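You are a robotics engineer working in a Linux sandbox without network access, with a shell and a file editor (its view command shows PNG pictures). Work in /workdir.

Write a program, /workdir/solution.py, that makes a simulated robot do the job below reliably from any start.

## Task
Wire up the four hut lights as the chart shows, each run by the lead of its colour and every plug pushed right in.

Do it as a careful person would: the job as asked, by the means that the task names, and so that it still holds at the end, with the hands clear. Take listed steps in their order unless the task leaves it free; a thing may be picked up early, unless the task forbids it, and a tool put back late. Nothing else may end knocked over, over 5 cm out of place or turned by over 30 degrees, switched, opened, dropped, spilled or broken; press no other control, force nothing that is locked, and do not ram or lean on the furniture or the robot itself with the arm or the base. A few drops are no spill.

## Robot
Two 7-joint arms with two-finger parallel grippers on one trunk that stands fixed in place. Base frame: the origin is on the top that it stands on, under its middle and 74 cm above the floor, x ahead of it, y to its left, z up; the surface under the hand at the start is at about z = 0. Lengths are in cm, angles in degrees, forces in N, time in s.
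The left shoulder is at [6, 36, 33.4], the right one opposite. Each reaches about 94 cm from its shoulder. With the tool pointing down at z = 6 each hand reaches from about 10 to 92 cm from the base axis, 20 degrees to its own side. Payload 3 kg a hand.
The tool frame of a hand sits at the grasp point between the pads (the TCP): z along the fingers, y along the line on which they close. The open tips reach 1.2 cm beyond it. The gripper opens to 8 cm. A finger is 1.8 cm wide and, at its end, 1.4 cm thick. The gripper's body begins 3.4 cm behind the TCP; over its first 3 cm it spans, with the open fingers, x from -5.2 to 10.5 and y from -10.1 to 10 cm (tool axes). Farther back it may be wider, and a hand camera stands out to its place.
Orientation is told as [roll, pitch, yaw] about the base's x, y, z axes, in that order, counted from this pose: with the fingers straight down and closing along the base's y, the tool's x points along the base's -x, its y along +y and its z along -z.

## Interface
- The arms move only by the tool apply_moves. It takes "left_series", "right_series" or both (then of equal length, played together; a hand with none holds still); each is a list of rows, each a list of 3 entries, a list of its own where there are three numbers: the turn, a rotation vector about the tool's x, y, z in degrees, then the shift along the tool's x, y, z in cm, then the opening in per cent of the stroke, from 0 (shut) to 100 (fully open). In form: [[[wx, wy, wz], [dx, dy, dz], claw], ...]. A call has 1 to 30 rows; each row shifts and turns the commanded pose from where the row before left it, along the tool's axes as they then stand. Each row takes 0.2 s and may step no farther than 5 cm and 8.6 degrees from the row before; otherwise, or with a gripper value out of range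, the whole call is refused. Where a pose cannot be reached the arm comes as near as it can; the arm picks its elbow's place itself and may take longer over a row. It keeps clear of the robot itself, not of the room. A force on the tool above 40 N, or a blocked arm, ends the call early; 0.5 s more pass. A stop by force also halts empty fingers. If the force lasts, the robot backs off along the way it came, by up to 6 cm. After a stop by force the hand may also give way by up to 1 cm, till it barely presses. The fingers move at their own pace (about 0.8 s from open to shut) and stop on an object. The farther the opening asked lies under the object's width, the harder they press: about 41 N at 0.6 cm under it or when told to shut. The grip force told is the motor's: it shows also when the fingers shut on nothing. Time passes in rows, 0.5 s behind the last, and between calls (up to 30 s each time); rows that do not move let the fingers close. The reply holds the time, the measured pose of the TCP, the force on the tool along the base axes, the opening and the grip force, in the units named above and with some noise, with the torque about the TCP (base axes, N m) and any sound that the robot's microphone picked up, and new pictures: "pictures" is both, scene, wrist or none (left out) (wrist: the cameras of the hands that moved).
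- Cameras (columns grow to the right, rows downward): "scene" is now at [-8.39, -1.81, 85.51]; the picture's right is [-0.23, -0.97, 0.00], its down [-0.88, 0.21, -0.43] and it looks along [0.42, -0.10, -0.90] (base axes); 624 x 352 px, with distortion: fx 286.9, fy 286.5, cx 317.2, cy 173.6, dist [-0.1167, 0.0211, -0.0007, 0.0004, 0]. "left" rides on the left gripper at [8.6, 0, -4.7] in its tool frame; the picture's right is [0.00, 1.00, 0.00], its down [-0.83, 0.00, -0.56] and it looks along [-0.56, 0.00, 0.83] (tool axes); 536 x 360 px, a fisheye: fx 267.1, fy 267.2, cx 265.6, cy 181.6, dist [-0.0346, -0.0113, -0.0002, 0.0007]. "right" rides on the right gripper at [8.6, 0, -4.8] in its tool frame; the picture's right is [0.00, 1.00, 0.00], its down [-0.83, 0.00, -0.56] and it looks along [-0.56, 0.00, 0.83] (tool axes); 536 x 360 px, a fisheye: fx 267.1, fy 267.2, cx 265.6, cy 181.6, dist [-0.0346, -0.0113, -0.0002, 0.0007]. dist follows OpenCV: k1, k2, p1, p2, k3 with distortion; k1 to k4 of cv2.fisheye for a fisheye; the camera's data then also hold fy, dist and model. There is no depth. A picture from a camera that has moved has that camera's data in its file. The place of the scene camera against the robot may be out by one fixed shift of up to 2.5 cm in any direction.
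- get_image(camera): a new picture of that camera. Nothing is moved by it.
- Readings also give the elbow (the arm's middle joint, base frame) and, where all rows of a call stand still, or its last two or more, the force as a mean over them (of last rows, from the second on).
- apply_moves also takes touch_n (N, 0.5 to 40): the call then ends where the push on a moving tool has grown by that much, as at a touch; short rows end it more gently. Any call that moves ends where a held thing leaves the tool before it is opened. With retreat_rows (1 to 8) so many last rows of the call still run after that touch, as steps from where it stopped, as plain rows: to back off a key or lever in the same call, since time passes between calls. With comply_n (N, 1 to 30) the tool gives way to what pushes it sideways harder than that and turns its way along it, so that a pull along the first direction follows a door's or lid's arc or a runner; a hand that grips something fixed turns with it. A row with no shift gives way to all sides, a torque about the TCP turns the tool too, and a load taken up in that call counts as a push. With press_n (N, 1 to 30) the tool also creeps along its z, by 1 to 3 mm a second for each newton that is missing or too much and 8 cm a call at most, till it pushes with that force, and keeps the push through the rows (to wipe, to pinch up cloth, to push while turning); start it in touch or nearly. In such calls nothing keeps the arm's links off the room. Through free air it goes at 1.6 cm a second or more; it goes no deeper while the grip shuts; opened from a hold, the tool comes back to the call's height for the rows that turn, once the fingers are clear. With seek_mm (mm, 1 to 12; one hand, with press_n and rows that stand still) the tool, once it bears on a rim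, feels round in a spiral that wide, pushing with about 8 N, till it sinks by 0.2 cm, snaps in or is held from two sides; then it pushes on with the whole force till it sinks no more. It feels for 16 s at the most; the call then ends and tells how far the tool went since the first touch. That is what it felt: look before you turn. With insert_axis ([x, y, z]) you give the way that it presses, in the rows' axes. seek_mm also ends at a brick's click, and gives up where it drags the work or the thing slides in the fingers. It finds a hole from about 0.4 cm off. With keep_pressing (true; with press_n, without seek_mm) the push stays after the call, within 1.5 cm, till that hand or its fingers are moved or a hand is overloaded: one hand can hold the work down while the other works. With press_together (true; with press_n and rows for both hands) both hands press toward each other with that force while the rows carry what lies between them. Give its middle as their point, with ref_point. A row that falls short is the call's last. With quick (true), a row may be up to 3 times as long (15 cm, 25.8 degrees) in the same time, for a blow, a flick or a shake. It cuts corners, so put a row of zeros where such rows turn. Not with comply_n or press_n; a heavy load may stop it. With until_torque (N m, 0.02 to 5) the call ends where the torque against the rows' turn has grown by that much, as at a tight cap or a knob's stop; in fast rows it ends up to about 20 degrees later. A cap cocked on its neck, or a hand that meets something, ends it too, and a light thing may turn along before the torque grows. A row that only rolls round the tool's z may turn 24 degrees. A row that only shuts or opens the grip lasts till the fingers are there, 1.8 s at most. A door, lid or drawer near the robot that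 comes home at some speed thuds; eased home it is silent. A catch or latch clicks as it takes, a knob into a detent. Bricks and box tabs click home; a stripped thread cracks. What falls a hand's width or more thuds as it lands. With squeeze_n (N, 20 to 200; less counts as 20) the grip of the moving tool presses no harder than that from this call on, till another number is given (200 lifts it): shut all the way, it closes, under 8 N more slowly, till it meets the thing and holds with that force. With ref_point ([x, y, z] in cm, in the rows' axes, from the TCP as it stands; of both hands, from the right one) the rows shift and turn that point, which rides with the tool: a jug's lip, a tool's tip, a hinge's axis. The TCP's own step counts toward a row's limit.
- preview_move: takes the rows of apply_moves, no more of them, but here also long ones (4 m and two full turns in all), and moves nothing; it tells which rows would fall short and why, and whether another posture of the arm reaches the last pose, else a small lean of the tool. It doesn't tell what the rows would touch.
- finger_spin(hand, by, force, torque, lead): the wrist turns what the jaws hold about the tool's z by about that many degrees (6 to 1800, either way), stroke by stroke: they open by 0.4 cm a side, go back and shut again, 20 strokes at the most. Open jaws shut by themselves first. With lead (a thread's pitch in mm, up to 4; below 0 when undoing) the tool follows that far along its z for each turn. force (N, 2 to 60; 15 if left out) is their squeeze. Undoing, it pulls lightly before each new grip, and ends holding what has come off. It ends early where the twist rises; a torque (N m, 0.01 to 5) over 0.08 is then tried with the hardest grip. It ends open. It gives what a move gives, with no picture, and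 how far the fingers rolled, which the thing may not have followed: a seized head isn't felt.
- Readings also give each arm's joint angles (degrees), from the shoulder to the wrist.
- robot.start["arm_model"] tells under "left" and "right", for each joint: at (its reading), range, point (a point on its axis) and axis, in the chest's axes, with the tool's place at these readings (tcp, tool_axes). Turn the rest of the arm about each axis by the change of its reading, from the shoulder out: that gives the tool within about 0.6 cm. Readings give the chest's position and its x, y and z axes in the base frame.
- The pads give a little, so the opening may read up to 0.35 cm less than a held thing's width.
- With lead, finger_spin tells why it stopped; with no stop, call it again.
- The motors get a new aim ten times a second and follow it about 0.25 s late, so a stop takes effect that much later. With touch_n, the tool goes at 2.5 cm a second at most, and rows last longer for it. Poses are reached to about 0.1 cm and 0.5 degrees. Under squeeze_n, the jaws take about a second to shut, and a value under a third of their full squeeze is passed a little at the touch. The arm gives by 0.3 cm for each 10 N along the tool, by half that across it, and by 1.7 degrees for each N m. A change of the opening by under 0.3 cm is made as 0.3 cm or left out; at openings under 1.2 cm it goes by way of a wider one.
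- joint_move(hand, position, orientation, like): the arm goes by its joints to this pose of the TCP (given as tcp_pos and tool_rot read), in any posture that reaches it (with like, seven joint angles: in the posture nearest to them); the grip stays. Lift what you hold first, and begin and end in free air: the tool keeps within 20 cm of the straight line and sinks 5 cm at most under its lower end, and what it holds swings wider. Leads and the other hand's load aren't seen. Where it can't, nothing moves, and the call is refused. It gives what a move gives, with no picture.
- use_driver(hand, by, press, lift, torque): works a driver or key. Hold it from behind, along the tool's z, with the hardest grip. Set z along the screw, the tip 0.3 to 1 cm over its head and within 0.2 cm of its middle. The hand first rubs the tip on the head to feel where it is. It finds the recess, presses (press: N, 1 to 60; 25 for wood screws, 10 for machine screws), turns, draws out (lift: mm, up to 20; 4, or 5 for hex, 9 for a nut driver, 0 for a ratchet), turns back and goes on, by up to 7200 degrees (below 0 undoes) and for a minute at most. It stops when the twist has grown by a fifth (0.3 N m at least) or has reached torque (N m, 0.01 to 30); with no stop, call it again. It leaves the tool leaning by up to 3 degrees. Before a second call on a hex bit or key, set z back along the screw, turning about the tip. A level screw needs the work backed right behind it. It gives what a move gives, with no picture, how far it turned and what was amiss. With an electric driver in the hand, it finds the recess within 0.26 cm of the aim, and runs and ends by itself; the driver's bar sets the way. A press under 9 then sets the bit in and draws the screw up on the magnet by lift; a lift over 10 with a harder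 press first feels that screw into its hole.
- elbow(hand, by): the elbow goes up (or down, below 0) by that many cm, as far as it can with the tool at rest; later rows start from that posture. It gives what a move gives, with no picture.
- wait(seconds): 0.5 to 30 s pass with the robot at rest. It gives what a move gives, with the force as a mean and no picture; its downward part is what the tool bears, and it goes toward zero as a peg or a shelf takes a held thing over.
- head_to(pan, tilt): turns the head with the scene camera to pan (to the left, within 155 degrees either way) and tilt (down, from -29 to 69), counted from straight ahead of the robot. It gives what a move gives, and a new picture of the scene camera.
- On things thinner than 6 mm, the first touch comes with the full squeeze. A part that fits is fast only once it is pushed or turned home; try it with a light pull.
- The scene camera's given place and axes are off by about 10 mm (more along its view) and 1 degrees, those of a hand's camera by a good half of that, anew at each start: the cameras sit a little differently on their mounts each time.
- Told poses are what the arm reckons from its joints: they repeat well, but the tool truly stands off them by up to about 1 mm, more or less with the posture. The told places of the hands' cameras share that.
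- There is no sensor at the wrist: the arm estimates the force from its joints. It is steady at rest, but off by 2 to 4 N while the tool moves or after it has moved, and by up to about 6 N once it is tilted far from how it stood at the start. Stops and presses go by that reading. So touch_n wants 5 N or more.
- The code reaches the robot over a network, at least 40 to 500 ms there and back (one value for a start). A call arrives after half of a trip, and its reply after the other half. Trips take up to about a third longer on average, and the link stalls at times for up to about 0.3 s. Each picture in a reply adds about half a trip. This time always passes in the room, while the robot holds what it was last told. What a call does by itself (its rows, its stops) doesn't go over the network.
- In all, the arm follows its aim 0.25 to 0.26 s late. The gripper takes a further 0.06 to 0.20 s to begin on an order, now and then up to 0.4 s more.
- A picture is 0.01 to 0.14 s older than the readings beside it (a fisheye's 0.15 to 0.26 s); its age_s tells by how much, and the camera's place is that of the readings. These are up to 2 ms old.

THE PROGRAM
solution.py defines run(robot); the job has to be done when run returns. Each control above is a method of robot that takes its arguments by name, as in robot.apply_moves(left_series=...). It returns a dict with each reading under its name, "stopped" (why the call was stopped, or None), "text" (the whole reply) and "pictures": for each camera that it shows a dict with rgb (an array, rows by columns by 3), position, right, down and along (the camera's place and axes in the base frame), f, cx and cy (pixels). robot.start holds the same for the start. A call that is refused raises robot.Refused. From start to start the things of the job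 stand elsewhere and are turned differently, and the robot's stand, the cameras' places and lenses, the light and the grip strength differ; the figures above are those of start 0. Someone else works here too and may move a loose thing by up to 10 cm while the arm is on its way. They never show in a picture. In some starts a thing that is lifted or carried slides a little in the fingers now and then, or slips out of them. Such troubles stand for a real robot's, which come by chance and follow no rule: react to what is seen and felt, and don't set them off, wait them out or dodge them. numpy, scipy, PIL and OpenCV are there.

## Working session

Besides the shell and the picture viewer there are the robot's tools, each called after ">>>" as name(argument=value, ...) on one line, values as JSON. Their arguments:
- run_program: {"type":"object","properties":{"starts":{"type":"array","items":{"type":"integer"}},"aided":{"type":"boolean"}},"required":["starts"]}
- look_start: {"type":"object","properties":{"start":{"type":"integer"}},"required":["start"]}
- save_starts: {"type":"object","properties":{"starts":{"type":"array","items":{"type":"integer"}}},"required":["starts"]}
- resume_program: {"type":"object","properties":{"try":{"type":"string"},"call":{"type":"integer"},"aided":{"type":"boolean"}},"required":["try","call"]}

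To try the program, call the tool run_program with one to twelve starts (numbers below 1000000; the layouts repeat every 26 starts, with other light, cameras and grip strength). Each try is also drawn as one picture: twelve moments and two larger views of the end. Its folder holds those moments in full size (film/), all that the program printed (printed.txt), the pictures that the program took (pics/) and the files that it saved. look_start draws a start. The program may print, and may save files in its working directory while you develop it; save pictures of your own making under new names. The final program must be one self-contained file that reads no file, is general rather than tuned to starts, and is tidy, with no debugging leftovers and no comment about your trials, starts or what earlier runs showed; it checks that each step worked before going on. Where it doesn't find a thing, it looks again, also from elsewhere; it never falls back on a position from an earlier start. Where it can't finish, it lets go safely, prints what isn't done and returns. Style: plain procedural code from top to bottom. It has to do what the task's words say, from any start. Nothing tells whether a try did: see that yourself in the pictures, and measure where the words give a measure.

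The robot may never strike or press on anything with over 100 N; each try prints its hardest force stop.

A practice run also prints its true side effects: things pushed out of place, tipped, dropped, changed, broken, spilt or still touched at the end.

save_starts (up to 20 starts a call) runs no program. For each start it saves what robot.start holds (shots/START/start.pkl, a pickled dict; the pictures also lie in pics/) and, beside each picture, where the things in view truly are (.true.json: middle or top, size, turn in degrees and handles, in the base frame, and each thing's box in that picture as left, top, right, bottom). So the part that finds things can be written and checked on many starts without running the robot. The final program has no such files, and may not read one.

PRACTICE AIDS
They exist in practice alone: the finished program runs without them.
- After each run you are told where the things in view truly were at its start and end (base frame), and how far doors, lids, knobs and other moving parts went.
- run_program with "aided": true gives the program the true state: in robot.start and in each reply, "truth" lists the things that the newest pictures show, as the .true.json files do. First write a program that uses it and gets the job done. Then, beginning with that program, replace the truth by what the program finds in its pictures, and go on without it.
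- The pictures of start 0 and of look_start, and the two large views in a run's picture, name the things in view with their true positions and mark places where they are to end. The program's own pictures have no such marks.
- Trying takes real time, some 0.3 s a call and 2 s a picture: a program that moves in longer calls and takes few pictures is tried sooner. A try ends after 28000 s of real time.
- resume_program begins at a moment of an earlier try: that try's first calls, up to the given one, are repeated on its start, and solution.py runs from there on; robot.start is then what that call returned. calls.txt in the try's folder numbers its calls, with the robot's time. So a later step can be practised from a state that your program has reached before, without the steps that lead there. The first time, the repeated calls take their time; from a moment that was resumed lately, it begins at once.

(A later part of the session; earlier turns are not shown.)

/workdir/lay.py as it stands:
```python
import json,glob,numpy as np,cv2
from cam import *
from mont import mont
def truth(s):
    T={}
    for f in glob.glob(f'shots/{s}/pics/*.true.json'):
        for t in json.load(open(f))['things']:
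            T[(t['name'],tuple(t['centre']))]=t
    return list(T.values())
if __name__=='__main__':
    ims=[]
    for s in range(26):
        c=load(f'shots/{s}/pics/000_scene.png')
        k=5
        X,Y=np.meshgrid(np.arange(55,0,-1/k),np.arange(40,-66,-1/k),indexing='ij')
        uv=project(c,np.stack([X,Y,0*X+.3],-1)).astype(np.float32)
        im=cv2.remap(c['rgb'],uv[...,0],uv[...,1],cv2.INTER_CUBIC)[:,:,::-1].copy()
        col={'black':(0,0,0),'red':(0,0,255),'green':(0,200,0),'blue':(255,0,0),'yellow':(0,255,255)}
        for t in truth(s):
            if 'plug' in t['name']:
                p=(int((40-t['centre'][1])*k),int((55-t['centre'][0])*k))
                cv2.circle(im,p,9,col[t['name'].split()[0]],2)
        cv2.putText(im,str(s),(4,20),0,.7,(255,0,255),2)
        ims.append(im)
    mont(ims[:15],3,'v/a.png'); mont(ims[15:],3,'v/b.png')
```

```bash
cd /workdir && cat src/p7_act.py src/dbg.py; cat rf.py; cat sy.sh; cat ed.py; cat lg.sh
```

```text
# ---------------------------------------------------------------- doing it

def holds(hand, grip):
    return grip["widths"][0] < finger_gap(hand) < grip["widths"][1]


def look_again(robot, hand, grip):
    """From above a grip, check that the lead still lies there; gives how far off it the two views show the plug."""
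    plug, view = grip["plug"], mark_colours(take_view(robot, hand))
    dump("hover", (view, {k: v for k, v in plug.items() if k != "view"}))
    marks = marks_in(view, patch(grip["point"], grip["yaw"], (-0.6, 0.6), (-0.5, 0.5)))
    doubted = tried(plug["colour"], near=grip["point"])
    if (marks == MARK[plug["colour"]]).mean() < 0.1 and (marks == BARE).mean() > 0.5 and not doubted:
        raise Setback("it no longer lies there")
    if grip["part"] == "plug":
        middle, yaw, fit = fit_plug([plug["view"], view], plug["colour"], plug["middle"], plug["yaw"], [1, 1, 0.5, 30])
        dbg("hover fit", (middle - plug["middle"]).round(2), round(wrap(yaw - plug["yaw"])), round(fit, 2))
        if fit > 0.6 and np.linalg.norm(middle - plug["middle"]) < 0.8:
            return middle - plug["middle"]
        if not doubted:
            raise Setback("it does not lie as it did")
    return np.zeros(3)


def pick_up(robot, way):
    """Grip the lead and lift it; gives the plug's middle and its axis in the tool's frame."""
    hand, grip = way["hand"], way["grip"]
    call_up(robot, hand)
    set_fingers(robot, hand, grip["gap"])
    travel(robot, hand, way["start"][None], np.zeros(1))
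    off = look_again(robot, hand, grip)
    off[2] = max(off[2] - 0.15, 0) * (off[2] > 0.3)
    (above, axes), (position, _) = grip["poses"]
    glide(robot, hand, position + off - 0.7 * axes[:, 2], axes, touch_n=8)
    short = glide(robot, hand, position + off, axes, step=0.14, touch_n=6)
    if short > 0.45:
        raise Setback(f"the fingers met something on their way down {short:.2f}")
    set_fingers(robot, hand, 0)
    position, now = tool_pose(hand)
    dbg("shut", finger_gap(hand), "short %.2f" % short, position, reading(hand, "contact_force"))
    if not holds(hand, grip):
        raise Setback("the fingers did not get it")
    if glide(robot, hand, above, axes, touch_n=12) > 1.5 or not holds(hand, grip):
        raise Setback("it did not come up")
    middle = grip["point"] + off + grip["back"] * heading(grip["yaw"])
    return now.T @ (middle - position) * [1, 0, 1], unit(now.T @ heading(grip["yaw"]) * [1, 0, 1])


def put_down(robot, hand, poses, gap):
    """From the upper of two poses, lower the lead to the other, let go and rise again."""
    glide(robot, hand, *poses[1], touch_n=8)
    set_fingers(robot, hand, gap)
    glide(robot, hand, *poses[0])


def wiggle(robot, hand, axis):
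    """Press a plug that sticks half way in, leading it round in a small spiral; tells whether it snapped home."""
    side, laps = np.array([0.0, 1.0, 0.0]), np.linspace(0, 2.5, 21)[:, None]
    spiral = laps / 10 * (np.cos(2 * np.pi * laps) * side + np.sin(2 * np.pi * laps) * np.cross(axis, side))
    shifts = np.diff(np.vstack([spiral, np.zeros(3)]), axis=0)
    reply = play(robot, hand, [(np.zeros(3), shift) for shift in shifts], press_n=PUSH, insert_axis=axis.tolist())
    return "heard: snap" in reply["text"]


def push_home(robot, hand, name, held, axis):
    """Put the held plug into a socket, feeling for the hole; tells whether it snapped in."""
    inward, axes = heading(world["row"][1]), tool_pose(hand)[1]
    axes = Rotation.align_vectors([inward], [axes @ axis])[0].as_matrix() @ axes
    above, before, home = (position for position, _ in socket_poses(name, axes, held))
    for spiral in (6, 10, 10):
        if glide(robot, hand, before, axes, step=1.2, touch_n=10) > 0.6:
            break
        reply = play(robot, hand, [STILL] * 3, press_n=PUSH, seek_mm=spiral, insert_axis=axis.tolist())
        dbg("seek", name, (tool_pose(hand)[0] - home).round(2), finger_gap(hand), reading(hand, "contact_force"), [l[-22:] for l in reply["text"].split("\n") if "heard" in l or "went" in l])
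        snapped = "heard: snap" in reply["text"]
        if not snapped and "it sank" in (reply["stopped"] or ""):
            snapped = wiggle(robot, hand, axis)
            dbg("wiggle", snapped, (tool_pose(hand)[0] - home).round(2), finger_gap(hand), reading(hand, "contact_force"))
        if snapped:
            set_fingers(robot, hand, GRIP_GAP)
            glide(robot, hand, above, axes)
            return True
        glide(robot, hand, tool_pose(hand)[0] - 1.3 * inward, axes)
    glide(robot, hand, above, axes)
    return False


def do_step(robot, way):
    hand, grip = way["hand"], way["grip"]
    held, axis = pick_up(robot, way)
    travel(robot, hand, *way["goals"], way["leash"])
    if not holds(hand, grip):
        raise Setback("it slipped out on the way")
    if not way["socket"]:
        put_down(robot, hand, way["drop"], grip["gap"])
    elif push_home(robot, hand, way["socket"], held, axis):
        world["seated"].add(way["socket"])
    else:
        raise Setback("it did not go in")


def let_go(robot, way):
    """After a setback: put back what the hand holds, and leave it open and above the table."""
    hand, grip = way["hand"], way["grip"]
    if world["opening"][hand] == 0 and holds(hand, grip) and tool_pose(hand)[0][2] > 3.5:
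        try:
            travel(robot, hand, way["start"][None], np.zeros(1), (*way["leash"][:3], ()))
            above, (position, axes) = grip["poses"]
            put_down(robot, hand, [above, (position + 0.35 * UP, axes)], grip["gap"])
        except Setback:
            glide(robot, hand, tool_pose(hand)[0] * [1, 1, 0] + 2.2 * UP, touch_n=7)
    set_fingers(robot, hand, grip["gap"])
    position, axes = tool_pose(hand)
    if position[2] < 5.5:
        glide(robot, hand, position - (5.8 - position[2]) / -axes[2, 2] * axes[:, 2])


def look_down(robot, places):
    """Views from above these places, the nearest first, by the working hand as far as it gets there."""
    views = []
    while places:
        here = tool_pose(world["hands"][0])[0]
        place = places.pop(int(np.argmin([np.linalg.norm(place - here) for place in places])))
        for hand in world["hands"]:
            try:
                call_up(robot, hand)
                views.append(mark_colours(look_at(robot, hand, place, 0, 6, 27, leeway=2)))
                break
            except Setback as why:
                dbg("look", hand, why)
    return views


def shows_seated(views, colour, name):
    """The share of a seated plug's place that the views show in its colour."""
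    marks = np.concatenate([marks_in(view, patch(at_socket(name), world["row"][1], (-2.4, -1.0), (-0.5, 0.5)))
                            for view in views if np.linalg.norm(view["place"] - at_socket(name)) < 45] + [[UNSEEN]])
    return ((marks == MARK[colour]).sum() + 1) / (np.isin(marks, (BARE, MARK[colour])).sum() + 1)


def survey(robot, turn):
    """Map the table, and notice any plug that has come out again. The places to look from differ from turn to turn."""
    shift = (0, 3, -3)[turn % 3]
    views = look_down(robot, [on_row(-9.7 - shift / 3, along + shift) for along in (53, 27, 1, -25)])
    shares = {}
    for colour in WIRING:
        for name in seated_ends(colour):
            shares[name] = round(shows_seated(views, colour, name), 2)
            if shares[name] < 0.4:
                dbg("came out", name)
                world["seated"].remove(name)
    if shares and min(shares.values()) < .85: dbg("shares", shares)
    world["raw"] = views
    return map_table(views)


def get_ready(robot):
    """Find the row, take both hands out from over the chart, and learn how their cameras sit."""
    found = spot_row(camera_view(robot.start["pictures"]["scene"]))
    for pan, tilt in ((0, 60), (-25, 55), (20, 55), (0, 45)):
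        found = found or spot_row(camera_view(note(robot.head_to(pan=pan, tilt=tilt))["pictures"]["scene"]))
    if not found:
        raise Setback("the huts do not show")
    for hand in HANDS:
        set_fingers(robot, hand, GRIP_GAP)
        glide(robot, hand, np.maximum(tool_pose(hand)[0], [-99, -99, 32]), step=4)
        glide(robot, hand, np.minimum(tool_pose(hand)[0], [on_row(2, 0)[0], 99, 99]), step=4)
    views = {hand: [] for hand in HANDS}
    for hand, side in (("right", -1), ("left", 1)):
        call_up(robot, hand)
        for behind, along, yaw, slant, distance in ((-11, 24, 0, 0, 26), (0, 24, 0, 40, 24), (0, 14, 30, 50, 22), (0, 4, 0, 50, 22),
                                                   (0, 0, -35, 40, 22), (2, 0, -70, 10, 22), (2, 0, 60, 10, 22)):
            try:
                views[hand].append(look_at(robot, hand, on_row(behind, side * along, 4), side * yaw, slant, distance))
            except Setback as why:
                dbg("look", hand, why)
        world["mount"][hand] = mount_error(views[hand])
        if world["mount"][hand] is None:
            raise Setback(f"the {hand} camera could not be calibrated")
    if not find_sockets([camera_view(view, world["mount"][hand]) for hand in HANDS for view in views[hand][1:5]]):
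        raise Setback("the sockets do not show")


def run(robot):
    world.update({"reading": robot.start, "opening": {hand: 100.0 for hand in HANDS}, "hands": HANDS, "seated": set(),
                  "mount": {hand: np.zeros(6) for hand in HANDS}, "tried": [], "socket postures": {},
                  "refused": {hand: np.full((1, 7), 999.0) for hand in HANDS}})
    get_ready(robot)
    idle = 0
    for turn in range(45):
        table = survey(robot, turn)
        world.setdefault("berths", share_out_berths(table))
        t0 = time.process_time()
        way = choose_step(table)
        save_turn(turn, table, way)
        if len(world["seated"]) == len(SOCKETS) or idle > 2:
            break
        idle = 0 if way else idle + 1
        if way:
            grip = way["grip"]
            say_way(turn, way, time.process_time() - t0)
            try:
                do_step(robot, way)
            except Setback as why:
                dbg("SETBACK", why)
                let_go(robot, way)
            if way["socket"] not in world["seated"]:
                tags = {grip["plug"]["colour"], grip["part"], grip["tilt"], way["hand"], way["socket"] or "tow"}
                world["tried"].append((tags, grip["point"]))
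    for hand in world["hands"]:
        park(robot, hand)
    print("seated", len(world["seated"]), "missing", set(SOCKETS) - world["seated"], "turns", turn, "tried", len(world["tried"]))


# ---- debugging helpers
import pickle, time, os
np.set_printoptions(precision=2, suppress=True, linewidth=200)
NSNAP=[0]
def dbg(*a): print('%.0f'%world['reading']['t'],*a,file=open('log.txt','a') if os.path.exists('../../runs') or 1 and os.getcwd()!='/workdir' else None)
def dump(name,x):
    pickle.dump(x,open(f'd{NSNAP[0]:03d}_{name}.pkl','wb')); NSNAP[0]+=1
def snap(robot,cam,name=''):
    r=robot.get_image(camera=cam)
    return r
def st(h,tag=''):
    r=world['reading']
    print(tag,'t',r['t'],h,r[h+'_tcp_pos'],r[h+'_tool_rot'],'F',r[h+'_contact_force'],'gap',r[h+'_finger_gap'],[l[:110] for l in r['text'].split('\n') if not l.startswith(('t:','left_','right_','chest','head','left joints','right joints'))])
def slim(v): return {k:x for k,x in v.items()}
def say_way(turn,way,cpu):
    G=way["grip"];P=G["plug"]
    dbg("TURN",turn,P["colour"],P["middle"][:2].round(1),round(P["yaw"]),way["hand"],way["socket"] or "tow %s %s to %s"%(G["part"],G["point"][:2].round(1),way["spot"][:2].round(1)),"turn",round(wrap(G["yaw"]-P["yaw"])),"tilt",G["tilt"],"tips",G["tips"],"cost %.2f cpu %.1f"%(way["cost"],cpu))
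def save_turn(turn,table,way):
    pickle.dump({'views':world['raw'],'world':{k:v for k,v in world.items() if k not in('reading','socket postures','raw')},'reading':{k:v for k,v in world['reading'].items() if k!='pictures'}},open(f'turn{turn:02d}.pkl','wb'))
    cv2.imwrite(f'turn{turn:02d}.png',draw_turn(turn,table,way))
def draw_turn(turn,table,way):
    PAL=np.zeros((256,3),np.uint8);PAL[:]=(90,60,90);PAL[0]=(235,235,235);PAL[1]=(0,0,230);PAL[2]=(0,190,240);PAL[3]=(0,170,0);PAL[4]=(230,80,0);PAL[5]=(0,0,0)
    im=PAL[table['marks']][::-1,::-1].copy(); g=table['grid'][-1,-1]
    def px(p): return (int((g[1]-p[1])/CELL),int((g[0]-p[0])/CELL))
    for p in table['plugs']: cv2.arrowedLine(im,px(p['middle']),px(p['middle']+4*heading(p['yaw'])),(255,0,255),1,tipLength=.2)
    if way:
        G=way['grip']
        cv2.line(im,px(G['point']+3*heading(G['yaw']+90)),px(G['point']-3*heading(G['yaw']+90)),(255,255,0),2)
        cv2.line(im,px(G['point']),px(at_socket(way['socket']) if way['socket'] else way['spot']),(160,160,0),1)
    im=im[20:-50].copy()
    cv2.putText(im,str(turn),(4,22),0,.8,(0,255,255),2)
    return im
import re,glob
from syn import *
start(0)
bad,good=[],[]
for f in glob.glob('runs/01[3-9]*/log.txt')+glob.glob('runs/01[3-5]*/printed.txt')+glob.glob('runs/0[2-9]*/log.txt'):
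    for l in open(f):
        m=re.search(r'refused (\w+) \[([-\d. ]*)\] \[([-\d. ]*)\]',l)
        if m:
            a,b=[np.array(x.split(),float) for x in m.groups()[1:]]
            if b[3]>150:
                good.append((m[1],a))
                if np.linalg.norm(a-b)<40: bad.append((m[1],b))
def pair(h,q):
    m,r=arm_balls(h,q,1.4);m=m[0]
    return np.linalg.norm(m[:,None]-m,axis=-1)-r[:,None]-r
good=list({(h,tuple(q)) for h,q in good});bad=list({(h,tuple(q)) for h,q in bad})
B=np.array([pair(h,np.array(q)) for h,q in bad]);Gd=np.array([pair(h,np.array(q)) for h,q in good])
print(len(B),len(Gd))
sc=(B<Gd.min(0)).mean(0)
sc=np.triu(sc)
n=len(ARM_BALLS)
for k in np.argsort(-sc.ravel())[:14]:
    i,j=np.unravel_index(k,sc.shape);print(i,j,ARM_BALLS[i] if i<n else 'hand',ARM_BALLS[j] if j<n else hand_balls(1.4)[j-n],sc[i,j].round(2),Gd[:,i,j].min().round(1),np.percentile(B[:,i,j],[10,50,90]).round(1))
if __name__=='__main__':
  for name,S in(('bad',bad),('good',good)):
    print(name)
    for h,q in sorted(S,key=lambda x:x[1][4]):
        P=pair(h,np.array(q))
        print(h[0],np.array(q).astype(int),'fore-base %.1f fore-sh %.1f wrist-base %.1f wrist-sh %.1f hand-base %.1f hand-fore %.1f fore-upper %.1f'%(P[16:21,:4].min(),P[16:21,4:6].min(),P[21:27,:4].min(),P[21:27,4:6].min(),P[27:,:6].min(),P[25:,15:21].min(),P[16:21,6:9].min()))
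sh mk.sh; (OMP_NUM_THREADS=1 python syn.py $(seq 0 12) > /tmp/s1.txt &  OMP_NUM_THREADS=1 python syn.py $(seq 13 25) > /tmp/s2.txt; wait); cat /tmp/s1.txt /tmp/s2.txt | sed 's/^0 TURN//; s/tips.*cost//; s/  */ /g' | cut -c1-120 | awk '/^start/{printf "\n%s:",$0; next} /rest/{printf " >%s%s",$2,$3;next} /no route/{printf " [NR %s]",$5; next} /no carry/{printf " (nc)"; next} /no cuts/{printf " (cuts)"; next} /none/{printf " NONE"; next} {match($0,/turn.*/); printf " | %s %s %s",$2,($0~/cord/?"CORD":""),substr($0,RSTART+5)}' | sed 's/ tilt /\//g; s/ cpu /,/g; s/\.\]//g; s/>\[/>/g'
def sub(f,a,b,n=1):
    f='/workdir/src/'+f if '/' not in f and f.startswith(('p','dbg')) else f
    s=open(f).read(); assert s.count(a)>=1,(f,a); open(f,'w').write(s.replace(a,b) if n==0 else s.replace(a,b,n))
def between(f,a,b,new):
    f='/workdir/src/'+f
    s=open(f).read(); i=s.index(a); j=s.index(b,i) if b else len(s); open(f,'w').write(s[:i]+new+s[j:])
f=$1/log.txt; [ -f $f ] || f=$1/printed.txt
grep -v "stop .* \(the force on the tool changed\|it sank and bears\)" $f | sed 's/array(//g; s/np.float64//g; s/  */ /g' | grep -E "${2:-TURN|SETBACK|came|passed its|stopped}" | cut -c1-${3:-150}
```

```bash
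cd /workdir && python rf.py 2>&1 | cut -c1-150 | head -120; cat syn.py
```

```text
57 37
4 12 [ 1.   0.  -6.   0.   6.5] [ 3.  -4.  -3.   4.   6.3] 0.33 16.9 [16.7 17.  21.9]
3 13 [ 0.   0.   0.  -8.   6.5] [  4.    0.    0.  -31.    6.2] 0.3 22.0 [20.9 23.8 25.9]
3 14 [ 0.   0.   0.  -8.   6.5] [  4.    0.    0.  -26.    6.2] 0.28 18.9 [17.7 20.3 22.3]
4 21 [ 1.   0.  -6.   0.   6.5] [ 5.   0.  -1.   0.   5.3] 0.28 6.9 [ 6.   8.  19.6]
4 15 [ 1.   0.  -6.   0.   6.5] [  4.    0.    0.  -21.    6.2] 0.26 9.1 [ 8.6 10.  18.9]
6 21 [2.  0.  0.  8.  6.3] [ 5.   0.  -1.   0.   5.3] 0.26 14.6 [14.5 15.9 17.4]
4 13 [ 1.   0.  -6.   0.   6.5] [  4.    0.    0.  -31.    6.2] 0.26 16.2 [15.9 16.7 23.2]
4 14 [ 1.   0.  -6.   0.   6.5] [  4.    0.    0.  -26.    6.2] 0.26 12.4 [12.  13.1 20.8]
3 15 [ 0.   0.   0.  -8.   6.5] [  4.    0.    0.  -21.    6.2] 0.26 16.3 [14.9 17.6 19.1]
8 21 [ 2.   0.   0.  22.   6.3] [ 5.   0.  -1.   0.   5.3] 0.26 23.6 [23.5 24.2 25. ]
7 21 [ 2.   0.   0.  15.   6.3] [ 5.   0.  -1.   0.   5.3] 0.26 18.6 [18.5 19.6 20.7]
3 16 [ 0.   0.   0.  -8.   6.5] [  4.    0.    6.  -17.    4.5] 0.26 20.8 [19.4 22.  23.9]
4 20 [ 1.   0.  -6.   0.   6.5] [4.  0.  3.  0.  5.2] 0.23 9.9 [ 9.2 11.4 23.3]
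2 15 [  0.    0.    0.  -16.    6.3] [  4.    0.    0.  -21.    6.2] 0.23 19.8 [18.7 23.1 26.1]
bad
l [  56  -17  -55  169 -118   55 -185] fore-base 16.4 fore-sh 10.6 wrist-base 12.6 wrist-sh 6.9 hand-base 16.3 hand-fore 3.8 fore-upper 15.1
l [  43  -11  -47  168 -111   42 -195] fore-base 16.8 fore-sh 11.8 wrist-base 12.9 wrist-sh 8.1 hand-base 14.8 hand-fore 4.5 fore-upper 15.6
l [  56  -17  -57  169 -108   42 -195] fore-base 16.4 fore-sh 10.5 wrist-base 12.5 wrist-sh 6.8 hand-base 14.1 hand-fore 4.5 fore-upper 15.4
l [  56  -15  -48  169 -106   53 -191] fore-base 16.5 fore-sh 11.2 wrist-base 12.5 wrist-sh 7.4 hand-base 14.7 hand-fore 4.2 fore-upper 15.4
l [ -68   82   78  166 -100   72    7] fore-base 16.4 fore-sh 11.0 wrist-base 12.5 wrist-sh 7.4 hand-base 16.6 hand-fore 3.0 fore-upper 16.4
l [-62  60  86 166 -94  59  15] fore-base 17.2 fore-sh 11.0 wrist-base 13.2 wrist-sh 7.2 hand-base 17.3 hand-fore 2.4 fore-upper 16.5
l [-119   83   70  168  -92   66  -52] fore-base 14.1 fore-sh 10.3 wrist-base 10.4 wrist-sh 6.6 hand-base 10.4 hand-fore 2.5 fore-upper 15.9
l [ 48 -39 -88 165 -89  56 -47] fore-base 18.2 fore-sh 11.5 wrist-base 14.2 wrist-sh 7.7 hand-base 14.3 hand-fore 2.8 fore-upper 16.8
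l [ 49 -57 -95 162 -88  68 -55] fore-base 19.4 fore-sh 13.2 wrist-base 15.5 wrist-sh 9.4 hand-base 15.3 hand-fore 2.3 fore-upper 17.6
l [-67  49  97 170 -88  59  15] fore-base 15.7 fore-sh 8.8 wrist-base 11.8 wrist-sh 5.1 hand-base 14.6 hand-fore 2.4 fore-upper 15.3
l [-62  70  82 162 -87  65   7] fore-base 19.0 fore-sh 13.2 wrist-base 15.2 wrist-sh 9.5 hand-base 17.9 hand-fore 3.0 fore-upper 17.6
l [-112   72   79  164  -86   68  -49] fore-base 17.4 fore-sh 12.2 wrist-base 13.7 wrist-sh 8.4 hand-base 12.5 hand-fore 2.7 fore-upper 17.0
l [ 55 -46 -98 162 -85  58 -52] fore-base 19.1 fore-sh 13.2 wrist-base 15.2 wrist-sh 9.5 hand-base 14.4 hand-fore 2.5 fore-upper 17.6
l [-100   60   85  162  -84   63  -20] fore-base 19.3 fore-sh 13.2 wrist-base 15.6 wrist-sh 9.4 hand-base 15.3 hand-fore 4.7 fore-upper 17.6
l [  54  -36 -100  163  -80   48  -59] fore-base 18.3 fore-sh 12.7 wrist-base 14.5 wrist-sh 9.0 hand-base 14.0 hand-fore 2.0 fore-upper 17.3
l [ 47 -43 -92 163 -80  55 -59] fore-base 19.0 fore-sh 12.6 wrist-base 15.2 wrist-sh 8.8 hand-base 14.7 hand-fore 2.0 fore-upper 17.3
l [-113   78   92  169  -79   77  -33] fore-base 16.2 fore-sh 9.3 wrist-base 12.7 wrist-sh 5.6 hand-base 10.1 hand-fore 3.8 fore-upper 15.5
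l [-127   75   72  162  -77   52  -57] fore-base 17.4 fore-sh 13.5 wrist-base 14.0 wrist-sh 9.8 hand-base 14.4 hand-fore 2.1 fore-upper 17.5
l [-67  84  86 163 -77  85   7] fore-base 18.8 fore-sh 12.6 wrist-base 15.4 wrist-sh 8.9 hand-base 14.8 hand-fore 3.0 fore-upper 17.2
l [-111   69   94  164  -74   76  -51] fore-base 19.1 fore-sh 12.0 wrist-base 15.6 wrist-sh 8.3 hand-base 11.1 hand-fore 2.5 fore-upper 16.9
l [-74  80  89 163 -74  65  -9] fore-base 19.1 fore-sh 12.5 wrist-base 15.8 wrist-sh 8.9 hand-base 14.7 hand-fore 4.1 fore-upper 17.2
l [-67  69  88 162 -74  71  -1] fore-base 19.5 fore-sh 13.1 wrist-base 16.1 wrist-sh 9.4 hand-base 15.3 hand-fore 3.5 fore-upper 17.4
l [ 61 -43 -93 162 -73  62 -51] fore-base 19.4 fore-sh 13.1 wrist-base 15.8 wrist-sh 9.4 hand-base 13.6 hand-fore 2.5 fore-upper 17.4
l [-96  40  92 162 -72  59 -25] fore-base 19.8 fore-sh 13.0 wrist-base 16.2 wrist-sh 9.4 hand-base 14.2 hand-fore 4.3 fore-upper 17.4
l [-112   76  102  168  -69   84  -28] fore-base 17.7 fore-sh 9.8 wrist-base 13.4 wrist-sh 6.3 hand-base 8.2 hand-fore 4.1 fore-upper 15.6
l [-103   55   91  169  -69   45  -39] fore-base 15.4 fore-sh 9.1 wrist-base 12.1 wrist-sh 5.6 hand-base 12.1 hand-fore 3.4 fore-upper 15.3
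l [-78  60  90 164 -68  57 -14] fore-base 18.4 fore-sh 11.9 wrist-base 15.1 wrist-sh 8.3 hand-base 14.3 hand-fore 4.4 fore-upper 16.7
l [-81  83  91 163 -68  89  -9] fore-base 19.2 fore-sh 12.4 wrist-base 15.6 wrist-sh 8.9 hand-base 11.1 hand-fore 4.1 fore-upper 17.0
l [-125   76  112  169  -68   55  -36] fore-base 18.3 fore-sh 9.6 wrist-base 15.1 wrist-sh 6.2 hand-base 11.1 hand-fore 3.6 fore-upper 15.3
l [-124   74   85  165  -67   65  -54] fore-base 17.2 fore-sh 11.4 wrist-base 14.1 wrist-sh 7.8 hand-base 11.4 hand-fore 2.3 fore-upper 16.4
l [-96  92  85 165 -67  79 -25] fore-base 17.4 fore-sh 11.4 wrist-base 14.4 wrist-sh 7.8 hand-base 10.5 hand-fore 4.3 fore-upper 16.4
l [-100   63   96  164  -66   78  -21] fore-base 19.0 fore-sh 11.9 wrist-base 15.2 wrist-sh 8.4 hand-base 10.8 hand-fore 4.6 fore-upper 16.7
l [-118   77  101  169  -66   82  -56] fore-base 17.0 fore-sh 9.2 wrist-base 12.8 wrist-sh 5.8 hand-base 7.1 hand-fore 2.2 fore-upper 15.2
l [ 17 -45 -85 166 -66  53  47] fore-base 17.5 fore-sh 10.7 wrist-base 14.1 wrist-sh 7.3 hand-base 12.7 hand-fore 0.6 fore-upper 16.1
l [-116   65  111  167  -64   89  -18] fore-base 18.9 fore-sh 10.5 wrist-base 13.6 wrist-sh 7.3 hand-base 7.9 hand-fore 4.7 fore-upper 15.7
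l [-110   60  101  168  -63   60  -35] fore-base 17.1 fore-sh 9.7 wrist-base 14.0 wrist-sh 6.4 hand-base 10.5 hand-fore 3.6 fore-upper 15.4
l [-105   71   79  171  -63   61  -41] fore-base 12.8 fore-sh 8.2 wrist-base 9.9 wrist-sh 4.7 hand-base 8.5 hand-fore 3.2 fore-upper 14.5
l [ 28 -30 -91 165 -62  39  48] fore-base 17.4 fore-sh 11.2 wrist-base 14.0 wrist-sh 7.8 hand-base 13.7 hand-fore 0.6 fore-upper 16.2
l [-129   84   92  169  -61   76  -54] fore-base 15.8 fore-sh 9.0 wrist-base 12.6 wrist-sh 5.7 hand-base 7.5 hand-fore 2.3 fore-upper 15.0
l [-94  56  92 165 -60  50 -34] fore-base 17.7 fore-sh 11.2 wrist-base 14.7 wrist-sh 7.9 hand-base 12.9 hand-fore 3.7 fore-upper 16.2
l [-67  54  93 165 -59  70  -1] fore-base 17.8 fore-sh 11.1 wrist-base 14.8 wrist-sh 7.9 hand-base 12.8 hand-fore 3.5 fore-upper 16.1
l [-98  82  87 164 -58  74 -33] fore-base 17.8 fore-sh 11.7 wrist-base 15.2 wrist-sh 8.4 hand-base 10.0 hand-fore 3.8 fore-upper 16.4
l [-124   79   71  168  -57   68  -65] fore-base 13.3 fore-sh 10.0 wrist-base 10.8 wrist-sh 6.6 hand-base 7.0 hand-fore 1.6 fore-upper 15.1
l [-104   64   83  164  -56   50  -57] fore-base 17.1 fore-sh 11.7 wrist-base 14.4 wrist-sh 8.5 hand-base 12.8 hand-fore 2.1 fore-upper 16.3
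l [-107   58  108  169  -55   43  -19] fore-base 16.9 fore-sh 9.1 wrist-base 14.1 wrist-sh 6.2 hand-base 13.8 hand-fore 4.8 fore-upper 14.8
l [-83  52  93 168 -53  77 -33] fore-base 15.7 fore-sh 9.3 wrist-base 11.2 wrist-sh 6.3 hand-base 6.0 hand-fore 3.8 fore-upper 15.0
l [-126   70   77  165  -52   66  -73] fore-base 15.6 fore-sh 11.3 wrist-base 13.2 wrist-sh 8.1 hand-base 8.8 hand-fore 1.1 fore-upper 15.8
l [-88  71  80 165 -51  68 -25] fore-base 16.0 fore-sh 11.2 wrist-base 13.6 wrist-sh 8.0 hand-base 10.9 hand-fore 4.3 fore-upper 15.7
l [-104   71   97  168  -51   63  -19] fore-base 16.4 fore-sh 9.3 wrist-base 14.0 wrist-sh 6.4 hand-base 11.1 hand-fore 4.8 fore-upper 14.9
l [-78  39  89 166 -51  81 -27] fore-base 16.4 fore-sh 10.4 wrist-base 11.0 wrist-sh 7.4 hand-base 4.7 hand-fore 4.2 fore-upper 15.5
l [  -2    0   68  165  -50   40 -192] fore-base 17.2 fore-sh 11.7 wrist-base 14.0 wrist-sh 8.4 hand-base 12.5 hand-fore 4.3 fore-upper 15.7
l [ -11   -5   47  169  -50   47 -175] fore-base 15.1 fore-sh 11.0 wrist-base 11.8 wrist-sh 7.6 hand-base 9.7 hand-fore 3.1 fore-upper 14.5
l [   0  -12   45  169  -48   45 -151] fore-base 15.8 fore-sh 11.2 wrist-base 12.5 wrist-sh 7.8 hand-base 15.1 hand-fore 1.5 fore-upper 14.4
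l [ -15   -4   60  169  -48   24 -204] fore-base 14.8 fore-sh 10.0 wrist-base 11.7 wrist-sh 6.7 hand-base 12.3 hand-fore 4.4 fore-upper 14.4
l [   2   -9   44  169  -48   47 -196] fore-base 15.5 fore-sh 11.3 wrist-base 12.3 wrist-sh 7.9 hand-base 10.3 hand-fore 4.6 fore-upper 14.4
l [-83  47  92 168 -46  53 -25] fore-base 15.2 fore-sh 9.2 wrist-base 12.9 wrist-sh 6.4 hand-base 12.0 hand-fore 4.3 fore-upper 14.6
l [  -6   -6   58  168  -39   32 -203] fore-base 15.4 fore-sh 10.4 wrist-base 12.6 wrist-sh 7.5 hand-base 12.5 hand-fore 4.5 fore-upper 14.2
good
l [ -56   71   75  162 -100   59   15] fore-base 18.2 fore-sh 13.3 wrist-base 14.3 wrist-sh 9.7 hand-base 17.5 hand-fore 2.4 fore-upper 17.6
l [  49  -49 -102  162  -98   54  -53] fore-base 18.7 fore-sh 13.3 wrist-base 14.7 wrist-sh 9.6 hand-base 15.9 hand-fore 2.4 fore-upper 17.6
l [  56  -13  -42  168  -93   50 -198] fore-base 17.2 fore-sh 12.2 wrist-base 13.1 wrist-sh 8.5 hand-base 14.1 hand-fore 4.7 fore-upper 15.9
l [-104   60   88  160  -81   70  -46] fore-base 20.8 fore-sh 14.2 wrist-base 17.1 wrist-sh 10.5 hand-base 14.7 hand-fore 2.9 fore-upper 18.1
l [-118   63   79  161  -73   54  -54] fore-base 18.9 fore-sh 13.8 wrist-base 15.5 wrist-sh 10.1 hand-base 15.1 hand-fore 2.3 fore-upper 17.7
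l [-110   56   86  159  -72   60  -50] fore-base 21.0 fore-sh 14.7 wrist-base 17.5 wrist-sh 11.1 hand-base 15.1 hand-fore 2.6 fore-upper 18.3
l [-88  45  85 159 -70  65 -11] fore-base 20.9 fore-sh 14.7 wrist-base 17.4 wrist-sh 11.1 hand-base 14.9 hand-fore 4.2 fore-upper 18.2
l [-60  82  86 158 -67  91   6] fore-base 21.3 fore-sh 15.2 wrist-base 18.2 wrist-sh 11.7 hand-base 14.6 hand-fore 3.0 fore-upper 18.4
l [-70  76  91 162 -65  83   3] fore-base 19.7 fore-sh 12.9 wrist-base 16.6 wrist-sh 9.5 hand-base 13.4 hand-fore 3.2 fore-upper 17.2
l [  87  -18  -39  168  -59   69 -202] fore-base 17.3 fore-sh 11.8 wrist-base 12.7 wrist-sh 9.0 hand-base 10.0 hand-fore 4.6 fore-upper 15.2
l [-114   72  112  168  -58   58  -31] fore-base 18.5 fore-sh 9.9 wrist-base 15.7 wrist-sh 6.9 hand-base 11.0 hand-fore 3.9 fore-upper 15.2
l [-110   75  112  167  -58   90  -24] fore-base 19.1 fore-sh 10.4 wrist-base 13.9 wrist-sh 7.4 hand-base 6.5 hand-fore 4.4 fore-upper 15.5
l [-77  33  86 156 -58  71   0] fore-base 22.7 fore-sh 16.1 wrist-base 19.5 wrist-sh 12.9 hand-base 15.7 hand-fore 3.5 fore-upper 18.6
l [ 22 -35 -77 167 -54  50  49] fore-base 16.9 fore-sh 10.0 wrist-base 14.0 wrist-sh 7.1 hand-base 12.3 hand-fore 0.5 fore-upper 15.3
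l [-83  66  96 162 -54  73 -18] fore-base 19.9 fore-sh 12.7 wrist-base 17.2 wrist-sh 9.6 hand-base 11.7 hand-fore 4.7 fore-upper 16.8
l [-72  73  92 157 -53  79 -10] fore-base 22.2 fore-sh 15.4 wrist-base 19.7 wrist-sh 12.3 hand-base 13.7 hand-fore 4.2 fore-upper 18.1
l [-73  68  96 161 -52  81  -2] fore-base 20.4 fore-sh 13.2 wrist-base 17.9 wrist-sh 10.2 hand-base 11.7 hand-fore 3.6 fore-upper 16.9
l [-85  58  93 162 -51  56 -29] fore-base 19.3 fore-sh 12.6 wrist-base 16.8 wrist-sh 9.6 hand-base 13.4 hand-fore 4.1 fore-upper 16.6
l [-100   73   88  162  -50   68  -42] fore-base 18.7 fore-sh 12.6 wrist-base 16.4 wrist-sh 9.6 hand-base 10.7 hand-fore 3.2 fore-upper 16.6
l [-106   68  110  166  -50   70  -35] fore-base 19.0 fore-sh 10.7 wrist-base 16.3 wrist-sh 7.9 hand-base 9.1 hand-fore 3.6 fore-upper 15.4
l [-72  26  86 163 -49  85 -21] fore-base 18.1 fore-sh 12.1 wrist-base 12.0 wrist-sh 9.1 hand-base 5.6 hand-fore 4.6 fore-upper 16.2
l [ 30 -32 -73 168 -47  51  56] fore-base 16.2 fore-sh 9.4 wrist-base 13.6 wrist-sh 6.7 hand-base 11.8 hand-fore 0.3 fore-upper 14.7
l [  -5   -6   32  169  -47   53 -163] fore-base 15.2 fore-sh 12.4 wrist-base 12.1 wrist-sh 9.0 hand-base 10.3 hand-fore 2.3 fore-upper 14.4
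l [-104   67  112  167  -47   61  -26] fore-base 18.5 fore-sh 10.1 wrist-base 16.2 wrist-sh 7.5 hand-base 11.2 hand-fore 4.3 fore-upper 14.9
l [-128   61   83  163  -46   65  -82] fore-base 17.3 fore-sh 12.0 wrist-base 15.1 wrist-sh 9.1 hand-base 10.3 hand-fore 0.7 fore-upper 16.0
l [  12   -4   58  166  -44   48 -191] fore-base 16.7 fore-sh 11.6 wrist-base 13.7 wrist-sh 8.5 hand-base 11.0 hand-fore 4.2 fore-upper 15.1
l [  -1  -12   31  169  -43   50 -129] fore-base 15.8 fore-sh 12.4 wrist-base 12.8 wrist-sh 9.1 hand-base 15.1 hand-fore 0.4 fore-upper 14.1
l [-102   64   79  161  -42   71  -50] fore-base 17.9 fore-sh 13.1 wrist-base 15.1 wrist-sh 10.3 hand-base 9.8 hand-fore 2.6 fore-upper 16.4
l [  -5   -8   23  169  -42   59 -153] fore-base 15.4 fore-sh 13.2 wrist-base 12.5 wrist-sh 9.9 hand-base 11.0 hand-fore 1.6 fore-upper 14.1
l [-107   53   82  160  -39   51  -73] fore-base 18.8 fore-sh 13.5 wrist-base 16.9 wrist-sh 10.9 hand-base 13.8 hand-fore 1.1 fore-upper 16.5
l [  20  -20   31  169  -39   58 -199] fore-base 16.6 fore-sh 12.3 wrist-base 13.8 wrist-sh 9.2 hand-base 10.7 hand-fore 4.8 fore-upper 13.9
l [-89  54  90 164 -39  63 -34] fore-base 17.3 fore-sh 11.1 wrist-base 15.4 wrist-sh 8.6 hand-base 10.9 hand-fore 3.7 fore-upper 15.3
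l [  22  -10   54  166  -36   54 -192] fore-base 17.0 fore-sh 11.7 wrist-base 14.3 wrist-sh 8.9 hand-base 11.3 hand-fore 4.3 fore-upper 14.6
l [ 47 -25 -66 169 -35  54  68] fore-base 15.2 fore-sh 8.6 wrist-base 13.1 wrist-sh 6.7 hand-base 11.5 hand-fore 0.1 fore-upper 13.6
l [-67  62  96 154 -33  68 -18] fore-base 23.7 fore-sh 16.4 wrist-base 22.1 wrist-sh 14.3 hand-base 15.6 hand-fore 4.7 fore-upper 17.7
l [-95  60  88 161 -31  73 -41] fore-base 18.5 fore-sh 12.5 wrist-base 16.2 wrist-sh 10.4 hand-base 9.3 hand-fore 3.2 fore-upper 15.6
l [   3   -8   56  167  -29   40 -202] fore-base 15.8 fore-sh 10.8 wrist-base 13.6 wrist-sh 8.3 hand-base 12.7 hand-fore 4.6 fore-upper 13.8
"""Synthetic tables from the true plug places: checks that every layout has parking grips and routes."""
import sys
from lay import truth
exec(open('/workdir/solution.py').read())
def syn_table(leads):
    origin=world['row'][0]
    grid=level_grid(np.arange(3,origin[0]+14,CELL),origin[1]+np.arange(SIDE_WALL,78,CELL),0.3)
    marks=np.zeros(grid.shape[:2],np.uint8);plugs=[]
    px=lambda p:tuple(int(v) for v in ((p-grid[0,0])[:2]/CELL)[::-1])
    for c,(a,b) in leads.items():
        cv2.line(marks,px(a),px(b),MARK[c],3)
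        for p,q in((a,b),(b,a)):
            d=unit(p-q);cv2.line(marks,px(p+.7*d),px(p-1.2*d),MARK[c],10)
            if p[1]<grid[-1,-1,1]: plugs.append(dict(colour=c,middle=p,yaw=yaw_of(d),fit=1,covered=0,view=None,tail=.25))
    crowding={c:cv2.GaussianBlur(np.float32(foreign(marks,c)),(0,0),1.5/CELL) for c in MARK}
    return dict(grid=grid,marks=marks,crowding=crowding,plugs=plugs,views=[])
def setq(h,q):
    a,o=link_frames(h,q);r=world['reading'];r[h+'_joint angles']=q;r[h+'_tcp_pos']=o[0,6];r[h+'_finger_gap']=2.4
    r[h+'_tool_rot']=Rotation.from_matrix(a[0,6]@TOOL_DOWN).as_euler('xyz',degrees=True)
def start(s):
    T=truth(s);leads={}
    for c in WIRING:
        P=sorted({tuple(t['centre']) for t in T if t['name']==c+' plug'},key=lambda p:-p[1])
        if len(P)<2: P.append((P[0][0],P[0][1]-53,.7))
        leads[c]=[np.array([*P[0][:2],.7]),np.array([*P[-1][:2],.7])]
    world.clear();world.update({"refused":{h:np.full((1,7),999.) for h in HANDS},"socket postures":{},"seated":set(),"tried":[],"reading":{"t":0},"hands":HANDS})
    set_row(np.array([35.5 if s in(9,25) else 39.5,-13.55+5*(s in(8,19,25))-5*(s in(14,21)),0]),0,0)
    for h in HANDS:setq(h,PARK[h])
    return leads
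if __name__=='__main__':
  for s in map(int,sys.argv[1:]):
    leads=start(s);print('start',s)
    for turn in range(6):
        T=syn_table(leads);world.setdefault('berths',share_out_berths(T));t0=time.process_time();w=choose_step(T)
        if not w: print('none');break
        say_way(turn,w,time.process_time()-t0)
        if not w.get('far'): break
        h=w['hand'];G=w['grip'];c=G['plug']['colour']
        route=carrying_route(h,plan_carry(h,(w['start'][None],np.zeros(1)),w['goals'],w['leash']))
        qs=np.vstack([np.linspace(a,b,8) for a,b in zip([w['start']]+route,route)])
        path=link_frames(h,qs)[1][:,6];m=leads[c][1].copy()
        for p in path*[1,1,0]+[0,0,.7]:
            m+=unit(p-m)*max(np.linalg.norm(p-m)-(52 if G['part']=='plug' else 42),0)
        leads[c]=[m+52*unit(p-m),m]
        print('      rest',m[:2].round(),'path',' '.join('%d,%d,%d'%tuple(p) for p in path[np.linspace(0,len(path)-1,7).astype(int)]),len(route))
```

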